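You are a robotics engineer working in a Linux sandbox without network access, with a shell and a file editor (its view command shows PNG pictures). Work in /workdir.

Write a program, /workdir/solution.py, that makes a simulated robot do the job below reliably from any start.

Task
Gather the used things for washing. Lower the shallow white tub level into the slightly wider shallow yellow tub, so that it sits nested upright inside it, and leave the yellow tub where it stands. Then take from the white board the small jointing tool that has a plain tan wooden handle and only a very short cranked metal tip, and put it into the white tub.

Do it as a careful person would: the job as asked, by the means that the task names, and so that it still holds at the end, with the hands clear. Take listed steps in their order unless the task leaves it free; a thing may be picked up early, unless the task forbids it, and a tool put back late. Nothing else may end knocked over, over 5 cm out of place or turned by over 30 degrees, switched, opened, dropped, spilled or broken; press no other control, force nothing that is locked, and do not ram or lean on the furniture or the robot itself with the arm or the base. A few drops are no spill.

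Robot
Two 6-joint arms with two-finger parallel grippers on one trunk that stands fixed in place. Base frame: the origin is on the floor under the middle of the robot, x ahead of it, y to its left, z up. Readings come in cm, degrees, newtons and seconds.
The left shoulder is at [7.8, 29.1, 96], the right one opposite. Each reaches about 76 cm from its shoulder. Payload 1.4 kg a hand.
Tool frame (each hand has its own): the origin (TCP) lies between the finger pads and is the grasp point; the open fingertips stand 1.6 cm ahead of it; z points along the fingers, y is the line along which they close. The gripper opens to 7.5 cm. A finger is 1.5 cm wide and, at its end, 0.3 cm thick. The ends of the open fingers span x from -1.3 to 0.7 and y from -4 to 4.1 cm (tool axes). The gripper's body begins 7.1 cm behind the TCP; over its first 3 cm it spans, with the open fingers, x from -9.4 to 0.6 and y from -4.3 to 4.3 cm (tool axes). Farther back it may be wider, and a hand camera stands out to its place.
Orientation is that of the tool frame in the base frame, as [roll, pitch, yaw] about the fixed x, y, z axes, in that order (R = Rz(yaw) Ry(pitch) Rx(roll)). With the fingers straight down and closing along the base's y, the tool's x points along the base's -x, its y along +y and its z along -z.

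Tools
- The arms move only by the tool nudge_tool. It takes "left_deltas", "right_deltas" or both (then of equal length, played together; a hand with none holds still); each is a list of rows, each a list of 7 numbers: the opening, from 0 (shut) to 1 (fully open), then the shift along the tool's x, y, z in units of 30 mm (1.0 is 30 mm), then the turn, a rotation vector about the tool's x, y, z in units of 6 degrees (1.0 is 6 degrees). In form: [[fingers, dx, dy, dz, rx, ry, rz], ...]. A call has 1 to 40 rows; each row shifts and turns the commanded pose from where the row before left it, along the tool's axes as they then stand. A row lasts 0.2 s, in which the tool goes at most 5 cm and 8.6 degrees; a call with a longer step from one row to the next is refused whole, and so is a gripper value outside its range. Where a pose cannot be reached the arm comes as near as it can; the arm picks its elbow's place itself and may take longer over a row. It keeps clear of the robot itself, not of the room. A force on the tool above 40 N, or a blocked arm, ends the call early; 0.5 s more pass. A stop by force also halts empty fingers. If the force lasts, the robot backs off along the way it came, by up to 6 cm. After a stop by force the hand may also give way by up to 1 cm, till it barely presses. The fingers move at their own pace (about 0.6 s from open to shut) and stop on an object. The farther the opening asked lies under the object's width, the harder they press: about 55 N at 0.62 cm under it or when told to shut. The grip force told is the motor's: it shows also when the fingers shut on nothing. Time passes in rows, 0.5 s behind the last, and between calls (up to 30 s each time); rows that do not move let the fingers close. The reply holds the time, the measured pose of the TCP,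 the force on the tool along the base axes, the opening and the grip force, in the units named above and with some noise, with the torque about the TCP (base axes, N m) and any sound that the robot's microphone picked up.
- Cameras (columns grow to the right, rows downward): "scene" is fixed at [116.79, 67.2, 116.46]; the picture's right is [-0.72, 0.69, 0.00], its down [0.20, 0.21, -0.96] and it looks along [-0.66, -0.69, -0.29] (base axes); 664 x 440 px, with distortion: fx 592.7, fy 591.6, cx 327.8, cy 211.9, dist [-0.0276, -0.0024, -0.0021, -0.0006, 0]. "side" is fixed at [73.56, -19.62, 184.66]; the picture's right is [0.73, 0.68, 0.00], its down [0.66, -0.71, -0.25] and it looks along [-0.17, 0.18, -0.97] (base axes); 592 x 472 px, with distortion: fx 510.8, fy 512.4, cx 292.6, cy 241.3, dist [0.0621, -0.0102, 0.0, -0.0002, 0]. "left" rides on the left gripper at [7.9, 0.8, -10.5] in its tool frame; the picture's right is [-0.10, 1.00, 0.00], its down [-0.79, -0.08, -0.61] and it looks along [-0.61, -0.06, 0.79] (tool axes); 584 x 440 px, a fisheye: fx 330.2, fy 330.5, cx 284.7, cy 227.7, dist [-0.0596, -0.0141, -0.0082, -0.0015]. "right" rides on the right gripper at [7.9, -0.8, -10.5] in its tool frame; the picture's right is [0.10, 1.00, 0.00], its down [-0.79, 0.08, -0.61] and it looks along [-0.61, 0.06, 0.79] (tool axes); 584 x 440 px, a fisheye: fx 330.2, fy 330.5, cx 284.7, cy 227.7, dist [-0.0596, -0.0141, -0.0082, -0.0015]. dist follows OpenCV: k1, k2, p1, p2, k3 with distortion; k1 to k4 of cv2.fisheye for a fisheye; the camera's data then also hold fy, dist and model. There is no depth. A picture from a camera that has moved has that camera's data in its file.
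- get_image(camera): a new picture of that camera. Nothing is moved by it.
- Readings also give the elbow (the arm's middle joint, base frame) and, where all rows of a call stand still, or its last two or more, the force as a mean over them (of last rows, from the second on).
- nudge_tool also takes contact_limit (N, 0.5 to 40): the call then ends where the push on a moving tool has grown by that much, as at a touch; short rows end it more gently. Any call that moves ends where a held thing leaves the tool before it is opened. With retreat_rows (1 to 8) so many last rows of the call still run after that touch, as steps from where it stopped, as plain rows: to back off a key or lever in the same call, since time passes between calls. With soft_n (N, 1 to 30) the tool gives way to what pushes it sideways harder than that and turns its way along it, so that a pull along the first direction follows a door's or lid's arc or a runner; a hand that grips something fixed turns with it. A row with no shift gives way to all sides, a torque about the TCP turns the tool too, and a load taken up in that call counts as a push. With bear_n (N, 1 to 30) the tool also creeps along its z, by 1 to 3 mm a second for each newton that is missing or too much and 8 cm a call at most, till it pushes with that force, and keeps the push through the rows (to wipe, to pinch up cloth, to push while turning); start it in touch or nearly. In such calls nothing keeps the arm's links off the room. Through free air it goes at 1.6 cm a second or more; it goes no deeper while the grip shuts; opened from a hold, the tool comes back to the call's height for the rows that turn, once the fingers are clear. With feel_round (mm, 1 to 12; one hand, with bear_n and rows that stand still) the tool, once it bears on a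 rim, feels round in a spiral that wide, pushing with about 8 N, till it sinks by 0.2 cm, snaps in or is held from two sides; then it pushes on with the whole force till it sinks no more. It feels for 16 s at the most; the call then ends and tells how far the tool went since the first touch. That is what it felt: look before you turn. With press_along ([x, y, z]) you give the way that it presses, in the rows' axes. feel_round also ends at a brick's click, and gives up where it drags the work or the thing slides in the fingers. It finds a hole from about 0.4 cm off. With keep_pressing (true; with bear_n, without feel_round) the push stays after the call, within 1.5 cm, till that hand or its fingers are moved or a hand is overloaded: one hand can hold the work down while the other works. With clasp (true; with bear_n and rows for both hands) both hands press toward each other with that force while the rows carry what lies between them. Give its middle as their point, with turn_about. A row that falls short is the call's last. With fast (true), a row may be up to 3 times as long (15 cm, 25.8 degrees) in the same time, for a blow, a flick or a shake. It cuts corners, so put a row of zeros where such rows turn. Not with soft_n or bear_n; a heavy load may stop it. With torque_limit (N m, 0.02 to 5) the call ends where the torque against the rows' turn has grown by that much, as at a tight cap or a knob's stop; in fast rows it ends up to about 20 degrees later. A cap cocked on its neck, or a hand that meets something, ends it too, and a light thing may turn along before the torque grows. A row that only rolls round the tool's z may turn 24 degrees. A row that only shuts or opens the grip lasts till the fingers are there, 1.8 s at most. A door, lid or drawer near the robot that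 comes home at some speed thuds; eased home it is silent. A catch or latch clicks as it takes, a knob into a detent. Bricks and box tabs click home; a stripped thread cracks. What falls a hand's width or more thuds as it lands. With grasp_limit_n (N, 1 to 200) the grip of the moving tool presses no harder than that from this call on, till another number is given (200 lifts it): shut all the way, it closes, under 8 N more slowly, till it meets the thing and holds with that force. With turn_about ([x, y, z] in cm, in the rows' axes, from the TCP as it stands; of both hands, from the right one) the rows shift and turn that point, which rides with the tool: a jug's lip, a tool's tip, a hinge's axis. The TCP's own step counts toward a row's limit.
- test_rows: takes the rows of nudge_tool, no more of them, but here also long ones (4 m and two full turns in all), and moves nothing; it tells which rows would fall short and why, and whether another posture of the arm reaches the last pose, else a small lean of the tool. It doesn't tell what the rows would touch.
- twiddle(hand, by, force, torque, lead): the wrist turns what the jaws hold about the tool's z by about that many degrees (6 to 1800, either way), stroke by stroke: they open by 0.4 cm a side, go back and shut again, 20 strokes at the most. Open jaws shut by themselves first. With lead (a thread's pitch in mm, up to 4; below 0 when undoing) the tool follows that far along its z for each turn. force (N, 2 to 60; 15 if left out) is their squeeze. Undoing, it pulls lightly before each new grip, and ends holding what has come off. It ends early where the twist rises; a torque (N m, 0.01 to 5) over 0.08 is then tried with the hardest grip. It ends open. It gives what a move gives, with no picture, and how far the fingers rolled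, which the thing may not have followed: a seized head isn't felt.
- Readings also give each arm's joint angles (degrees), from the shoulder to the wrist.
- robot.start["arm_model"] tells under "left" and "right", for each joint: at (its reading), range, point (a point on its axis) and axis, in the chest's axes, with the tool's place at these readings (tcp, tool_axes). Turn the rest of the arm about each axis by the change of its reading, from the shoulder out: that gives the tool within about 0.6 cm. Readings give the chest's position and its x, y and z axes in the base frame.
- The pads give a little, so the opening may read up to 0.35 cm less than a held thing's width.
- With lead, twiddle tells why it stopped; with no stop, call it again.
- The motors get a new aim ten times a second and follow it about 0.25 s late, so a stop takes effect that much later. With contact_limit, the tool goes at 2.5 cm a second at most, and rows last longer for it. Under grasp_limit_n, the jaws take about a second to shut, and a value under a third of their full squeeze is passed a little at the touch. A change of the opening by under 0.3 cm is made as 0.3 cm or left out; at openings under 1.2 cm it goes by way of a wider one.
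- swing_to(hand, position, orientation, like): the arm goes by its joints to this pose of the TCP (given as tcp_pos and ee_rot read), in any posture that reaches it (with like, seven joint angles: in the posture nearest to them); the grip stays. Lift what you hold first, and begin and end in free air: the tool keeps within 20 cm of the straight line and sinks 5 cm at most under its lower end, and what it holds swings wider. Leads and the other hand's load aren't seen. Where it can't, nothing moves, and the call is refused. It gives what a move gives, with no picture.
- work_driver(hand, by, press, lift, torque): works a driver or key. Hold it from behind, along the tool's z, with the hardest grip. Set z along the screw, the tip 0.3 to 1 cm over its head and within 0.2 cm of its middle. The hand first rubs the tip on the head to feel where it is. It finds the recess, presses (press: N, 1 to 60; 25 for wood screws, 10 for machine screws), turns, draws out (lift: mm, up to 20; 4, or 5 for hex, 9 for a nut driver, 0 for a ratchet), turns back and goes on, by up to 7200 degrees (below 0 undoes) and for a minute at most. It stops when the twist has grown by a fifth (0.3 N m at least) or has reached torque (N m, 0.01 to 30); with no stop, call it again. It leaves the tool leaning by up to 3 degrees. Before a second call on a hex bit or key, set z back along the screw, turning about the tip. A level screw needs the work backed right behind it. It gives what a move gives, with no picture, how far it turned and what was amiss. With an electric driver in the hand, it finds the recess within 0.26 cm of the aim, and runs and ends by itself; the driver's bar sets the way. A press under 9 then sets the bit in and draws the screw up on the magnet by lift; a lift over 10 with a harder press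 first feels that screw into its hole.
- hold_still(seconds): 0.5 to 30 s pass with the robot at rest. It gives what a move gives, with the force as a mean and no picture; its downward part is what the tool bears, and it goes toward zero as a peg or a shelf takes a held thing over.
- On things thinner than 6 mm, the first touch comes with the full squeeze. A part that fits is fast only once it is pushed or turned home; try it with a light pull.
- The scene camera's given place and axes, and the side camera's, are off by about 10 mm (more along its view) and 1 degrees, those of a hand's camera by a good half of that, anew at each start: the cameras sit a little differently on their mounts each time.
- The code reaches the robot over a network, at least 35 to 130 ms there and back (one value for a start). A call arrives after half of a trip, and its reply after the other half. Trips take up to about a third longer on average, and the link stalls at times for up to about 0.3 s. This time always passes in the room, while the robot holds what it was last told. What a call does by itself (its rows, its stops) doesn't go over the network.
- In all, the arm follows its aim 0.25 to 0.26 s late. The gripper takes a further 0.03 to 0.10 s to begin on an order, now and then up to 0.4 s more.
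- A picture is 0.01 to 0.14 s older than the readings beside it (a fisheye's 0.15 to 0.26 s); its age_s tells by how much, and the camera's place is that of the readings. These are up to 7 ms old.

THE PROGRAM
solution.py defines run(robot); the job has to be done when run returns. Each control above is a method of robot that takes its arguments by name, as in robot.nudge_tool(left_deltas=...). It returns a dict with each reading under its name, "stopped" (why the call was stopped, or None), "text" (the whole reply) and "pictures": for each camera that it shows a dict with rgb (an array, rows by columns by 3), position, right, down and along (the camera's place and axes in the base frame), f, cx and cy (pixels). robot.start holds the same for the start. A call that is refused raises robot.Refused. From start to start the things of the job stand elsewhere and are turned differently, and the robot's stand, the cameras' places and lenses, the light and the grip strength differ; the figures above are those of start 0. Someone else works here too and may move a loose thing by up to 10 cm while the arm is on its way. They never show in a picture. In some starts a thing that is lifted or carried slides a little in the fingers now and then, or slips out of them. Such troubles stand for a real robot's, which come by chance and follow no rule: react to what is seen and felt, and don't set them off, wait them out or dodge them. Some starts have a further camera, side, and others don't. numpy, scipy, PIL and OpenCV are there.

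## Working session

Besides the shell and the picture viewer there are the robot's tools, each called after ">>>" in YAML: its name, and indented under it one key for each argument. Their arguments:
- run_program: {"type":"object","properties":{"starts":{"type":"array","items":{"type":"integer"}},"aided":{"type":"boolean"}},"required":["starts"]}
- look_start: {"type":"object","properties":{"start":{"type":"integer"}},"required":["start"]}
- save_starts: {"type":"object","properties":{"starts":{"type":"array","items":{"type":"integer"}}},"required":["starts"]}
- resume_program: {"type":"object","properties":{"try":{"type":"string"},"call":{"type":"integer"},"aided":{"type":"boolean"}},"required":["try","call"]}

Start 0 reads:
t: 0.0
left_tcp_pos: [28.88, 16.65, 102.29]
left_ee_rot: [179.9, -0.1, 179.7]
left_force: [0.3, -0.1, 0.0]
left_torque: [0.01, 0.01, 0.0]
left_width: 7.49
left_grasp_force: 0.0
left_joint angles: [26.2, 7.8, 0.0, 86.5, 85.9, 90.1, 25.9]
left_elbow: [11.0, 27.51, 122.21]
right_tcp_pos: [26.13, -7.54, 102.32]
right_ee_rot: [179.6, -0.1, -179.8]
right_force: [-0.3, -0.9, 0.5]
right_torque: [0.0, 0.04, 0.0]
right_width: 7.49
right_grasp_force: 0.1
right_joint angles: [42.3, 14.1, 0.0, 78.9, 86.9, 89.6, 42.1]
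right_elbow: [12.18, -24.31, 121.61]
chest position: [0.01, -0.01, 96.01]
chest axes: [[1.0, 0.0002, 0.0], [-0.0002, 1.0, 0.0], [0.0, 0.0, 1.0]]
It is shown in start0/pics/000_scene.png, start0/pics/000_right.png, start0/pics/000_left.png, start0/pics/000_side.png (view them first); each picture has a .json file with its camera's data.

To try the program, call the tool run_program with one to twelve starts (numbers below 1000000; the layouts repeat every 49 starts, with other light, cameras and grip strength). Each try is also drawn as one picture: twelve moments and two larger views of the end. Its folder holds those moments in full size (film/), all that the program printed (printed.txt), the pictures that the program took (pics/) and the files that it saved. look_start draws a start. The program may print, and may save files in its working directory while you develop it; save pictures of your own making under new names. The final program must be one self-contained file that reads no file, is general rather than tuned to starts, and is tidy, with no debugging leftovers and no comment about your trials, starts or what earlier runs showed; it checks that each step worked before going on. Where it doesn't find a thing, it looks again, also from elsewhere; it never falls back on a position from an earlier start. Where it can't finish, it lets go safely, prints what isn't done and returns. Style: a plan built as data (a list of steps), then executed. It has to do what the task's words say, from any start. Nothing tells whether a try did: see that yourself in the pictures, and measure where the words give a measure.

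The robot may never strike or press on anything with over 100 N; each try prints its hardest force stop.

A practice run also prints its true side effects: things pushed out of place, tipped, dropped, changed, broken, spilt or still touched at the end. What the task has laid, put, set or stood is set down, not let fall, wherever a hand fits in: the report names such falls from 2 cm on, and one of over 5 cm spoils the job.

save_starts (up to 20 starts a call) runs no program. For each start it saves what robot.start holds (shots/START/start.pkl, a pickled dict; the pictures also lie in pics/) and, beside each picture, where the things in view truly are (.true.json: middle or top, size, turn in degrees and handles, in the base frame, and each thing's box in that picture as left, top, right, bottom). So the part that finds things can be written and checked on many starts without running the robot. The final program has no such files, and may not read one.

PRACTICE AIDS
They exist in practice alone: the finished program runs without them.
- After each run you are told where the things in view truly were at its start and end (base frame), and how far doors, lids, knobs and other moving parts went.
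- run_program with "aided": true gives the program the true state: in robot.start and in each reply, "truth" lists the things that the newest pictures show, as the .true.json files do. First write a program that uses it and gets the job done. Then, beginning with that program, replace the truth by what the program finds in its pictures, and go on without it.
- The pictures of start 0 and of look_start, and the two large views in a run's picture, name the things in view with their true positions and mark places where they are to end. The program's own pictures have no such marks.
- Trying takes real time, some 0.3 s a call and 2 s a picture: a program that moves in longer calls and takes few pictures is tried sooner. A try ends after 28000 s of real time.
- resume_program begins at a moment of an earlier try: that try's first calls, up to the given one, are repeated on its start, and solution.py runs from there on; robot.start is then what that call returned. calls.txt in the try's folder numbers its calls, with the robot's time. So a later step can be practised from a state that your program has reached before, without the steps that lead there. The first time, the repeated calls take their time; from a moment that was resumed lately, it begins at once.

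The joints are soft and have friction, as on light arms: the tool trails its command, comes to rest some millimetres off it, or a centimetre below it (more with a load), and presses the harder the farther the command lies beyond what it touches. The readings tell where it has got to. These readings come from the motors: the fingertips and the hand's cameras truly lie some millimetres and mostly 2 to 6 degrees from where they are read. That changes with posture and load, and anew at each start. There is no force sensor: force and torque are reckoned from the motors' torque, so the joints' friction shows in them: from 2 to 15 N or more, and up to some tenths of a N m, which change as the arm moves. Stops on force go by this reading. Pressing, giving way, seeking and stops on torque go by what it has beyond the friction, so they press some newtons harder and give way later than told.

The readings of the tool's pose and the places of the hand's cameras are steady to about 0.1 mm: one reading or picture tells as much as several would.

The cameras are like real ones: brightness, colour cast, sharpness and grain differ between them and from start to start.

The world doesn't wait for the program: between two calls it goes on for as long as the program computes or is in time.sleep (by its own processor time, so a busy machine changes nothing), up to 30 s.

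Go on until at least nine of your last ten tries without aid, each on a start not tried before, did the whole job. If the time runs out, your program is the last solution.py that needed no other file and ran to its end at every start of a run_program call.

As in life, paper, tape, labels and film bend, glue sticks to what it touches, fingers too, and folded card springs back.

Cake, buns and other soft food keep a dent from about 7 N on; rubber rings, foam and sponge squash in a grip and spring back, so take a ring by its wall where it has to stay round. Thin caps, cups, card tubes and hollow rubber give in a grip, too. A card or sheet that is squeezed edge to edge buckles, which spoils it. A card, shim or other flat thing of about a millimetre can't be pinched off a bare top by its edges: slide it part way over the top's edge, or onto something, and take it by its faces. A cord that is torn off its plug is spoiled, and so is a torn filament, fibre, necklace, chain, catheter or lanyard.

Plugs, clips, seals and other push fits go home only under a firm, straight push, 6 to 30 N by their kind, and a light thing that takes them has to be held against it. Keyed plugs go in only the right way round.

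```bash
cd /workdir; ls -laR . | head -50; for f in start0/pics/*.json; do echo $f; cat $f; echo; done; nproc; free -g; python3 -c "import cv2, numpy, scipy, PIL; print(cv2.__version__, numpy.__version__, scipy.__version__, PIL.__version__)"; python3 --version; pip list 2>/dev/null
```

```text
.:
total 16
drwxr-xr-x  4 agent agent 4096 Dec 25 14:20 .
drwxr-xr-x 22 root  root  4096 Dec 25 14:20 ..
drwxr-xr-x  2 agent agent 4096 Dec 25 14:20 pics
drwxr-xr-x  3 agent agent 4096 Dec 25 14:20 start0

./pics:
total 8
drwxr-xr-x 2 agent agent 4096 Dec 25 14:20 .
drwxr-xr-x 4 agent agent 4096 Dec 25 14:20 ..

./start0:
total 12
drwxr-xr-x 3 agent agent 4096 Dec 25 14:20 .
drwxr-xr-x 4 agent agent 4096 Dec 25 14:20 ..
drwxr-xr-x 2 agent agent 4096 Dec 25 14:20 pics

./start0/pics:
total 1532
drwxr-xr-x 2 agent agent   4096 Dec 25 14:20 .
drwxr-xr-x 3 agent agent   4096 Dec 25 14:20 ..
-rw-r--r-- 1 agent agent    272 Jan  1  1970 000_left.json
-rw-r--r-- 1 agent agent 390228 Jan  1  1970 000_left.png
-rw-r--r-- 1 agent agent    275 Jan  1  1970 000_right.json
-rw-r--r-- 1 agent agent 415241 Jan  1  1970 000_right.png
-rw-r--r-- 1 agent agent    274 Jan  1  1970 000_scene.json
-rw-r--r-- 1 agent agent 357255 Jan  1  1970 000_scene.png
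-rw-r--r-- 1 agent agent    272 Jan  1  1970 000_side.json
-rw-r--r-- 1 agent agent 370149 Jan  1  1970 000_side.png
start0/pics/000_left.json
{"position": [21.0, 17.43, 112.86], "right": [0.102, 0.9948, 0.0021], "down": [0.787, -0.082, 0.6115], "along": [0.6084, -0.0607, -0.7912], "f": 330.2, "cx": 284.7, "cy": 227.7, "fy": 330.5, "dist": [-0.0596, -0.0141, -0.0082, -0.0015], "model": "fisheye", "age_s": 0.209}
start0/pics/000_right.json
{"position": [18.21, -8.39, 112.93], "right": [-0.1015, 0.9948, 0.0076], "down": [0.7878, 0.0757, 0.6113], "along": [0.6075, 0.0679, -0.7914], "f": 330.2, "cx": 284.7, "cy": 227.7, "fy": 330.5, "dist": [-0.0596, -0.0141, -0.0082, -0.0015], "model": "fisheye", "age_s": 0.205}
start0/pics/000_scene.json
{"position": [116.79, 67.2, 116.46], "right": [-0.7248, 0.689, 0.0], "down": [0.1986, 0.209, -0.9575], "along": [-0.6597, -0.694, -0.2883], "f": 592.7, "cx": 327.8, "cy": 211.9, "fy": 591.6, "dist": [-0.0276, -0.0024, -0.0021, -0.0006, 0], "model": "radial", "age_s": 0.077}
start0/pics/000_side.json
{"position": [73.56, -19.62, 184.66], "right": [0.7293, 0.6842, 0.0], "down": [0.6621, -0.7057, -0.2522], "along": [-0.1726, 0.1839, -0.9677], "f": 510.8, "cx": 292.6, "cy": 241.3, "fy": 512.4, "dist": [0.0621, -0.0102, 0.0, -0.0002, 0], "model": "radial", "age_s": 0.077}
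2
               total        used        free      shared  buff/cache   available
Mem:               3           0           3           0           0           3
Swap:              0           0           0
4.12.0 2.3.5 1.16.1 12.3.0
Python 3.13.15
```

View /workdir/start0/pics/000_scene.png

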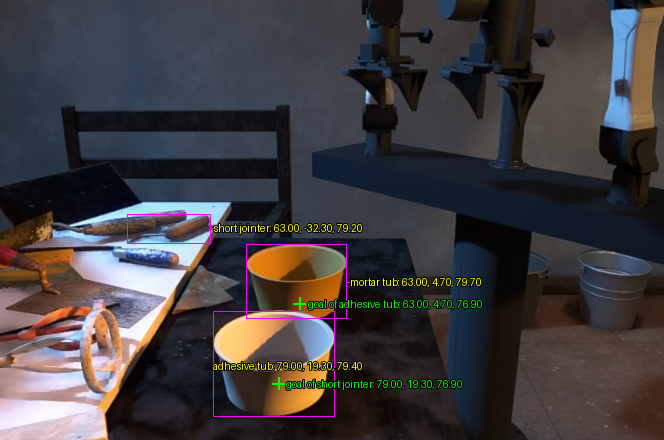

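View /workdir/start0/pics/000_side.png

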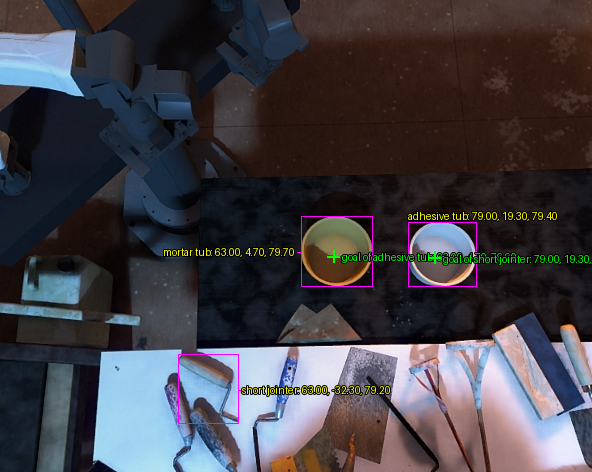

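View /workdir/start0/pics/000_left.png

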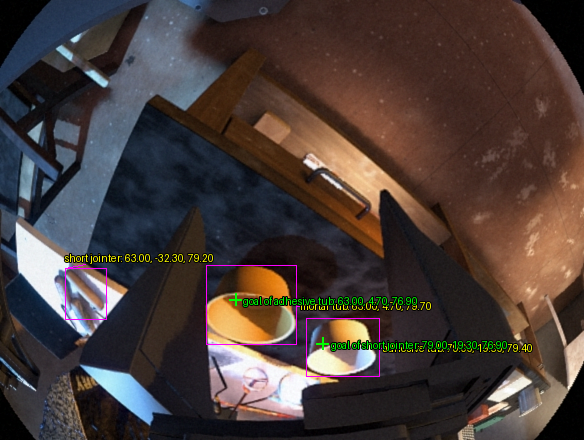

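View /workdir/start0/pics/000_right.png

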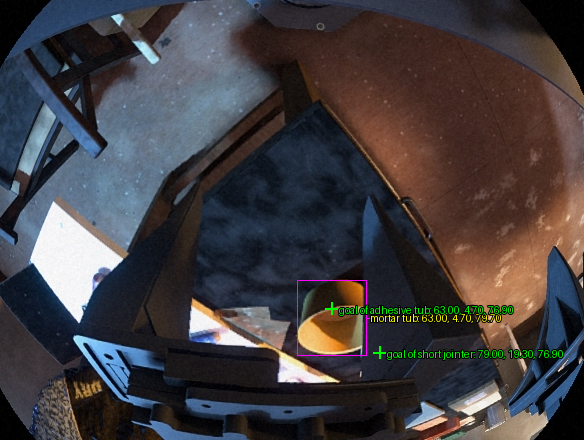

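>>> save_starts:
  starts: [0,1,2,3,4,5,6,7,8,9,10,11,12,13,14,15,16,17,18,19]

```text
shots/0: start.pkl, pics/000_scene.true.json, pics/000_right.true.json, pics/000_left.true.json, pics/000_side.true.json
shots/1: start.pkl, pics/000_scene.true.json, pics/000_right.true.json, pics/000_left.true.json, pics/000_side.true.json
shots/2: start.pkl, pics/000_scene.true.json, pics/000_right.true.json, pics/000_left.true.json, pics/000_side.true.json
shots/3: start.pkl, pics/000_scene.true.json, pics/000_right.true.json, pics/000_left.true.json, pics/000_side.true.json
shots/4: start.pkl, pics/000_scene.true.json, pics/000_right.true.json, pics/000_left.true.json, pics/000_side.true.json
shots/5: start.pkl, pics/000_scene.true.json, pics/000_right.true.json, pics/000_left.true.json, pics/000_side.true.json
shots/6: start.pkl, pics/000_scene.true.json, pics/000_right.true.json, pics/000_left.true.json, pics/000_side.true.json
shots/7: start.pkl, pics/000_scene.true.json, pics/000_right.true.json, pics/000_left.true.json, pics/000_side.true.json
shots/8: start.pkl, pics/000_scene.true.json, pics/000_right.true.json, pics/000_left.true.json, pics/000_side.true.json
shots/9: start.pkl, pics/000_scene.true.json, pics/000_right.true.json, pics/000_left.true.json, pics/000_side.true.json
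shots/10: start.pkl, pics/000_scene.true.json, pics/000_right.true.json, pics/000_left.true.json, pics/000_side.true.json
shots/11: start.pkl, pics/000_scene.true.json, pics/000_right.true.json, pics/000_left.true.json, pics/000_side.true.json
shots/12: start.pkl, pics/000_scene.true.json, pics/000_right.true.json, pics/000_left.true.json, pics/000_side.true.json
shots/13: start.pkl, pics/000_scene.true.json, pics/000_right.true.json, pics/000_left.true.json, pics/000_side.true.json
shots/14: start.pkl, pics/000_scene.true.json, pics/000_right.true.json, pics/000_left.true.json, pics/000_side.true.json
shots/15: start.pkl, pics/000_scene.true.json, pics/000_right.true.json, pics/000_left.true.json, pics/000_side.true.json
shots/16: start.pkl, pics/000_scene.true.json, pics/000_right.true.json, pics/000_left.true.json, pics/000_side.true.json
shots/17: start.pkl, pics/000_scene.true.json, pics/000_right.true.json, pics/000_left.true.json, pics/000_side.true.json
shots/18: start.pkl, pics/000_scene.true.json, pics/000_right.true.json, pics/000_left.true.json, pics/000_side.true.json
shots/19: start.pkl, pics/000_scene.true.json, pics/000_right.true.json, pics/000_left.true.json, pics/000_side.true.json
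```

```bash
cd /workdir; ls -R . | head -60; 
```

```text
.:
pics
shots
start0

./pics:

./shots:
0
1
10
11
12
13
14
15
16
17
18
19
2
3
4
5
6
7
8
9

./shots/0:
pics
start.pkl

./shots/0/pics:
000_left.json
000_left.png
000_left.true.json
000_right.json
000_right.png
000_right.true.json
000_scene.json
000_scene.png
000_scene.true.json
000_side.json
000_side.png
000_side.true.json

./shots/1:
pics
start.pkl

./shots/1/pics:
000_left.json
000_left.png
000_left.true.json
000_right.json
000_right.png
000_right.true.json
000_scene.json
000_scene.png
```

```bash
cd /workdir; cat shots/0/pics/000_side.true.json; echo; cat shots/0/pics/000_scene.true.json; echo; python3 -c "
import pickle, pprint
d=pickle.load(open('shots/0/start.pkl','rb'))
for k,v in d.items():
    if k=='pictures':
        for c,p in v.items():
            print(c,{a:(b if a!='rgb' else b.shape) for a,b in p.items()})
    else:
        print(k); pprint.pprint(v)
"
```

```text
{"time_s": 0.0, "things": [{"name": "adhesive tub", "centre": [79.0, 19.3, 79.4], "size": [13.4, 13.1, 6.4], "yaw": 179.0, "tilt": 0, "foot_top_z": [76.2, 82.6], "box": [408, 222, 476, 286]}, {"name": "mortar tub", "centre": [63.0, 4.7, 79.7], "size": [14.6, 14.2, 7.0], "yaw": -143.0, "tilt": 0, "foot_top_z": [76.2, 83.1], "box": [301, 216, 372, 286]}, {"name": "short jointer", "centre": [63.0, -32.3, 79.2], "size": [15.6, 8.1, 2.6], "yaw": 22.0, "tilt": 2, "foot_top_z": [77.6, 80.7], "box": [178, 354, 238, 423]}]}
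{"time_s": 0.0, "things": [{"name": "adhesive tub", "centre": [79.0, 19.3, 79.4], "size": [13.4, 13.1, 6.4], "yaw": 179.0, "tilt": 0, "foot_top_z": [76.2, 82.6], "box": [213, 311, 334, 416]}, {"name": "mortar tub", "centre": [63.0, 4.7, 79.7], "size": [14.6, 14.2, 7.0], "yaw": -143.0, "tilt": 0, "foot_top_z": [76.2, 83.1], "box": [246, 244, 346, 318]}, {"name": "short jointer", "centre": [63.0, -32.3, 79.2], "size": [15.6, 8.1, 2.6], "yaw": 22.0, "tilt": 2, "foot_top_z": [77.6, 80.7], "box": [127, 214, 210, 243]}]}
stopped
None
text
('t: 0.0\n'
 'left_tcp_pos: [28.88, 16.65, 102.29]\n'
 'left_ee_rot: [179.9, -0.1, 179.7]\n'
 'left_force: [0.3, -0.1, 0.0]\n'
 'left_torque: [0.01, 0.01, 0.0]\n'
 'left_width: 7.49\n'
 'left_grasp_force: 0.0\n'
 'left_joint angles: [26.2, 7.8, 0.0, 86.5, 85.9, 90.1, 25.9]\n'
 'left_elbow: [11.0, 27.51, 122.21]\n'
 'right_tcp_pos: [26.13, -7.54, 102.32]\n'
 'right_ee_rot: [179.6, -0.1, -179.8]\n'
 'right_force: [-0.3, -0.9, 0.5]\n'
 'right_torque: [0.0, 0.04, 0.0]\n'
 'right_width: 7.49\n'
 'right_grasp_force: 0.1\n'
 'right_joint angles: [42.3, 14.1, 0.0, 78.9, 86.9, 89.6, 42.1]\n'
 'right_elbow: [12.18, -24.31, 121.61]\n'
 'chest position: [0.01, -0.01, 96.01]\n'
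 'chest axes: [[1.0, 0.0002, 0.0], [-0.0002, 1.0, 0.0], [0.0, 0.0, 1.0]]')
t
0.0
left_tcp_pos
[28.88, 16.65, 102.29]
left_ee_rot
[179.9, -0.1, 179.7]
left_force
[0.3, -0.1, 0.0]
left_torque
[0.01, 0.01, 0.0]
left_width
7.49
left_grasp_force
0.0
left_joint angles
[26.2, 7.8, 0.0, 86.5, 85.9, 90.1, 25.9]
left_elbow
[11.0, 27.51, 122.21]
right_tcp_pos
[26.13, -7.54, 102.32]
right_ee_rot
[179.6, -0.1, -179.8]
right_force
[-0.3, -0.9, 0.5]
right_torque
[0.0, 0.04, 0.0]
right_width
7.49
right_grasp_force
0.1
right_joint angles
[42.3, 14.1, 0.0, 78.9, 86.9, 89.6, 42.1]
right_elbow
[12.18, -24.31, 121.61]
chest position
[0.01, -0.01, 96.01]
chest axes
[[1.0, 0.0002, 0.0], [-0.0002, 1.0, 0.0], [0.0, 0.0, 1.0]]
scene {'position': array([116.79,  67.2 , 116.46]), 'right': array([-0.7248,  0.689 ,  0.    ]), 'down': array([ 0.1986,  0.209 , -0.9575]), 'along': array([-0.6597, -0.694 , -0.2883]), 'f': 592.7, 'cx': 327.8, 'cy': 211.9, 'fy': 591.6, 'dist': array([-0.0276, -0.0024, -0.0021, -0.0006,  0.    ]), 'model': 'radial', 'age_s': 0.077, 'rgb': (440, 664, 3)}
right {'position': array([ 18.21,  -8.39, 112.93]), 'right': array([-0.1015,  0.9948,  0.0076]), 'down': array([0.7878, 0.0757, 0.6113]), 'along': array([ 0.6075,  0.0679, -0.7914]), 'f': 330.2, 'cx': 284.7, 'cy': 227.7, 'fy': 330.5, 'dist': array([-0.0596, -0.0141, -0.0082, -0.0015]), 'model': 'fisheye', 'age_s': 0.205, 'rgb': (440, 584, 3)}
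left {'position': array([ 21.  ,  17.43, 112.86]), 'right': array([0.102 , 0.9948, 0.0021]), 'down': array([ 0.787 , -0.082 ,  0.6115]), 'along': array([ 0.6084, -0.0607, -0.7912]), 'f': 330.2, 'cx': 284.7, 'cy': 227.7, 'fy': 330.5, 'dist': array([-0.0596, -0.0141, -0.0082, -0.0015]), 'model': 'fisheye', 'age_s': 0.209, 'rgb': (440, 584, 3)}
side {'position': array([ 73.56, -19.62, 184.66]), 'right': array([0.7293, 0.6842, 0.    ]), 'down': array([ 0.6621, -0.7057, -0.2522]), 'along': array([-0.1726,  0.1839, -0.9677]), 'f': 510.8, 'cx': 292.6, 'cy': 241.3, 'fy': 512.4, 'dist': array([ 0.0621, -0.0102,  0.    , -0.0002,  0.    ]), 'model': 'radial', 'age_s': 0.077, 'rgb': (472, 592, 3)}
arm_model
{'left': {'at': [26.19, 7.77, 0.0, 86.51, 85.85, 90.09, 25.88],
          'axis': [[0.0, 0.0, -1.0],
                   [0.4413, 0.8974, 0.0],
                   [0.0, 0.0, 0.0],
                   [0.4413, 0.8974, 0.0],
                   [0.4413, 0.8974, 0.0],
                   [0.8974, -0.4413, -0.0024],
                   [0.0015, -0.0025, 1.0]],
          'point': [[6.0, 30.0, -4.09],
                    [7.79, 29.12, 0.0],
                    [7.79, 29.12, 0.0],
                    [11.0, 27.54, 26.16],
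                    [33.32, 16.56, 30.31],
                    [36.85, 14.83, 22.9],
                    [33.3, 16.58, 19.38]],
          'range': [[-148.0, 173.0],
                    [-88.0, 118.0],
                    [0.0, 0.0],
                    [2.0, 175.0],
                    [-88.0, 88.0],
                    [2.0, 178.0],
                    [-118.0, 118.0]],
          'slides': [False, False, False, False, False, False, False],
          'tcp': [28.88, 16.64, 6.29],
          'tool_axes': [[-1.0, 0.0054, 0.0015],
                        [0.0054, 1.0, 0.0024],
                        [-0.0015, 0.0025, -1.0]]},
 'right': {'at': [42.28, 14.08, 0.0, 78.88, 86.85, 89.59, 42.1],
           'axis': [[0.0, 0.0, 1.0],
                    [-0.6728, 0.7398, 0.0],
                    [0.0, 0.0, 0.0],
                    [-0.6728, 0.7398, 0.0],
                    [-0.6728, 0.7398, 0.0],
                    [-0.7398, -0.6728, -0.0033],
                    [-0.0024, 0.0076, -1.0]],
           'point': [[6.0, -30.0, -4.09],
                     [7.48, -28.65, 0.0],
                     [7.48, -28.65, 0.0],
                     [12.23, -24.33, 25.61],
                     [30.56, -7.66, 30.34],
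                     [33.5, -4.99, 22.95],
                     [30.57, -7.62, 19.41]],
           'range': [[-148.0, 173.0],
                     [-88.0, 118.0],
                     [0.0, 0.0],
                     [2.0, 175.0],
                     [-88.0, 88.0],
                     [2.0, 178.0],
                     [-118.0, 118.0]],
           'slides': [False, False, False, False, False, False, False],
           'tcp': [26.14, -7.54, 6.32],
           'tool_axes': [[-1.0, -0.0032, 0.0024],
                         [-0.0032, 1.0, 0.0076],
                         [-0.0024, 0.0076, -1.0]]}}
```

>>> save_starts:
  starts: [20,21,22,23,24,25,26,27,28,29,30,31,32,33,34,35,36,37,38,39]

```text
shots/20: start.pkl, pics/000_scene.true.json, pics/000_right.true.json, pics/000_left.true.json, pics/000_side.true.json
shots/21: start.pkl, pics/000_scene.true.json, pics/000_right.true.json, pics/000_left.true.json, pics/000_side.true.json
shots/22: start.pkl, pics/000_scene.true.json, pics/000_right.true.json, pics/000_left.true.json, pics/000_side.true.json
shots/23: start.pkl, pics/000_scene.true.json, pics/000_right.true.json, pics/000_left.true.json, pics/000_side.true.json
shots/24: start.pkl, pics/000_scene.true.json, pics/000_right.true.json, pics/000_left.true.json, pics/000_side.true.json
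shots/25: start.pkl, pics/000_scene.true.json, pics/000_right.true.json, pics/000_left.true.json, pics/000_side.true.json
shots/26: start.pkl, pics/000_scene.true.json, pics/000_right.true.json, pics/000_left.true.json, pics/000_side.true.json
shots/27: start.pkl, pics/000_scene.true.json, pics/000_right.true.json, pics/000_left.true.json, pics/000_side.true.json
shots/28: start.pkl, pics/000_scene.true.json, pics/000_right.true.json, pics/000_left.true.json, pics/000_side.true.json
shots/29: start.pkl, pics/000_scene.true.json, pics/000_right.true.json, pics/000_left.true.json, pics/000_side.true.json
shots/30: start.pkl, pics/000_scene.true.json, pics/000_right.true.json, pics/000_left.true.json, pics/000_side.true.json
shots/31: start.pkl, pics/000_scene.true.json, pics/000_right.true.json, pics/000_left.true.json, pics/000_side.true.json
shots/32: start.pkl, pics/000_scene.true.json, pics/000_right.true.json, pics/000_left.true.json, pics/000_side.true.json
shots/33: start.pkl, pics/000_scene.true.json, pics/000_right.true.json, pics/000_left.true.json, pics/000_side.true.json
shots/34: start.pkl, pics/000_scene.true.json, pics/000_right.true.json, pics/000_left.true.json, pics/000_side.true.json
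shots/35: start.pkl, pics/000_scene.true.json, pics/000_right.true.json, pics/000_left.true.json, pics/000_side.true.json
shots/36: start.pkl, pics/000_scene.true.json, pics/000_right.true.json, pics/000_left.true.json, pics/000_side.true.json
shots/37: start.pkl, pics/000_scene.true.json, pics/000_right.true.json, pics/000_left.true.json, pics/000_side.true.json
shots/38: start.pkl, pics/000_scene.true.json, pics/000_right.true.json, pics/000_left.true.json, pics/000_side.true.json
shots/39: start.pkl, pics/000_scene.true.json, pics/000_right.true.json, pics/000_left.true.json, pics/000_side.true.json
```

>>> save_starts:
  starts: [40,41,42,43,44,45,46,47,48,49,50,51,52,53,54,55,56,57,58,59]

```text
shots/40: start.pkl, pics/000_scene.true.json, pics/000_right.true.json, pics/000_left.true.json, pics/000_side.true.json
shots/41: start.pkl, pics/000_scene.true.json, pics/000_right.true.json, pics/000_left.true.json, pics/000_side.true.json
shots/42: start.pkl, pics/000_scene.true.json, pics/000_right.true.json, pics/000_left.true.json, pics/000_side.true.json
shots/43: start.pkl, pics/000_scene.true.json, pics/000_right.true.json, pics/000_left.true.json, pics/000_side.true.json
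shots/44: start.pkl, pics/000_scene.true.json, pics/000_right.true.json, pics/000_left.true.json, pics/000_side.true.json
shots/45: start.pkl, pics/000_scene.true.json, pics/000_right.true.json, pics/000_left.true.json, pics/000_side.true.json
shots/46: start.pkl, pics/000_scene.true.json, pics/000_right.true.json, pics/000_left.true.json, pics/000_side.true.json
shots/47: start.pkl, pics/000_scene.true.json, pics/000_right.true.json, pics/000_left.true.json, pics/000_side.true.json
shots/48: start.pkl, pics/000_scene.true.json, pics/000_right.true.json, pics/000_left.true.json, pics/000_side.true.json
shots/49: start.pkl, pics/000_scene.true.json, pics/000_right.true.json, pics/000_left.true.json, pics/000_side.true.json
shots/50: start.pkl, pics/000_scene.true.json, pics/000_right.true.json, pics/000_left.true.json, pics/000_side.true.json
shots/51: start.pkl, pics/000_scene.true.json, pics/000_right.true.json, pics/000_left.true.json, pics/000_side.true.json
shots/52: start.pkl, pics/000_scene.true.json, pics/000_right.true.json, pics/000_left.true.json, pics/000_side.true.json
shots/53: start.pkl, pics/000_scene.true.json, pics/000_right.true.json, pics/000_left.true.json, pics/000_side.true.json
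shots/54: start.pkl, pics/000_scene.true.json, pics/000_right.true.json, pics/000_left.true.json, pics/000_side.true.json
shots/55: start.pkl, pics/000_scene.true.json, pics/000_right.true.json, pics/000_left.true.json, pics/000_side.true.json
shots/56: start.pkl, pics/000_scene.true.json, pics/000_right.true.json, pics/000_left.true.json, pics/000_side.true.json
shots/57: start.pkl, pics/000_scene.true.json, pics/000_right.true.json, pics/000_left.true.json, pics/000_side.true.json
shots/58: start.pkl, pics/000_scene.true.json, pics/000_right.true.json, pics/000_left.true.json, pics/000_side.true.json
shots/59: start.pkl, pics/000_scene.true.json, pics/000_right.true.json, pics/000_left.true.json, pics/000_side.true.json
```

```bash
cd /workdir; cat > tab.py <<'E'
import json,pickle,numpy as np
for s in range(60):
    d=pickle.load(open(f'shots/{s}/start.pkl','rb'))
    T={}
    for c in d['pictures']:
        for t in json.load(open(f'shots/{s}/pics/000_{c}.true.json'))['things']:
            T[t['name']]=t
    print(s,'|'.join(f"{n[:3]} {t['centre']} {t['size']} {t['yaw']:.0f} {t['tilt']} {t['foot_top_z']}" for n,t in T.items()))
for s in range(60):
    d=pickle.load(open(f'shots/{s}/start.pkl','rb'))
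    print(s,d['chest position'],d['left_tcp_pos'],d['right_tcp_pos'],[(c,d['pictures'][c]['position'].round(0).tolist(),d['pictures'][c]['rgb'].shape[:2],round(d['pictures'][c]['f'])) for c in ('scene','side') if c in d['pictures']])
E
python3 tab.py
```

```text
0 adh [79.0, 19.3, 79.4] [13.4, 13.1, 6.4] 179 0 [76.2, 82.6]|mor [63.0, 4.7, 79.7] [14.6, 14.2, 7.0] -143 0 [76.2, 83.1]|sho [63.0, -32.3, 79.2] [15.6, 8.1, 2.6] 22 2 [77.6, 80.7]
1 adh [53.5, 12.5, 79.4] [13.4, 13.1, 6.4] 28 0 [76.2, 82.6]|mor [48.5, -9.0, 79.7] [14.6, 14.2, 7.0] 122 0 [76.2, 83.1]|sho [63.0, -32.3, 79.2] [15.6, 8.1, 2.6] 22 2 [77.6, 80.7]
2 adh [65.0, 15.2, 79.4] [13.4, 13.1, 6.4] 124 0 [76.2, 82.6]|mor [41.7, -0.1, 79.7] [14.6, 14.2, 7.0] -47 0 [76.2, 83.1]|sho [66.5, -28.8, 79.2] [15.6, 8.1, 2.6] 22 2 [77.6, 80.7]
3 adh [64.4, 28.8, 79.4] [13.4, 13.1, 6.4] 168 0 [76.2, 82.6]|mor [55.8, 5.9, 79.7] [14.6, 14.2, 7.0] 127 0 [76.2, 83.1]|sho [55.9, -32.3, 79.2] [15.6, 8.1, 2.6] 22 2 [77.6, 80.7]
4 adh [62.2, 16.4, 79.4] [13.4, 13.1, 6.4] 58 0 [76.2, 82.6]|mor [44.3, -7.6, 79.7] [14.6, 14.2, 7.0] 36 0 [76.2, 83.1]|sho [63.0, -32.3, 79.2] [15.6, 8.1, 2.6] 22 2 [77.6, 80.7]
5 adh [73.1, 24.8, 79.4] [13.4, 13.1, 6.4] 53 0 [76.2, 82.6]|mor [57.4, 9.3, 79.7] [14.6, 14.2, 7.0] -15 0 [76.2, 83.1]|sho [66.5, -28.8, 79.2] [15.6, 8.1, 2.6] 22 2 [77.6, 80.7]
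6 adh [69.4, 14.8, 79.4] [13.4, 13.1, 6.4] -96 0 [76.2, 82.6]|mor [40.0, -3.4, 79.7] [14.6, 14.2, 7.0] -42 0 [76.2, 83.1]|sho [59.5, -35.8, 79.2] [15.6, 8.1, 2.6] 22 2 [77.6, 80.7]
7 adh [71.9, 23.4, 79.4] [13.4, 13.1, 6.4] -24 0 [76.2, 82.6]|mor [60.3, 8.3, 79.7] [14.6, 14.2, 7.0] 148 0 [76.2, 83.1]|sho [59.5, -28.8, 79.2] [15.6, 8.1, 2.6] 22 2 [77.6, 80.7]Traceback (most recent call last):
  File "/workdir/tab.py", line 8, in <module>
    print(s,'|'.join(f"{n[:3]} {t['centre']} {t['size']} {t['yaw']:.0f} {t['tilt']} {t['foot_top_z']}" for n,t in T.items()))
            ~~~~~~~~^^^^^^^^^^^^^^^^^^^^^^^^^^^^^^^^^^^^^^^^^^^^^^^^^^^^^^^^^^^^^^^^^^^^^^^^^^^^^^^^^^^^^^^^^^^^^^^^^^^^^^^^
  File "/workdir/tab.py", line 8, in <genexpr>
    print(s,'|'.join(f"{n[:3]} {t['centre']} {t['size']} {t['yaw']:.0f} {t['tilt']} {t['foot_top_z']}" for n,t in T.items()))
                                              ~^^^^^^^^
KeyError: 'size'
```

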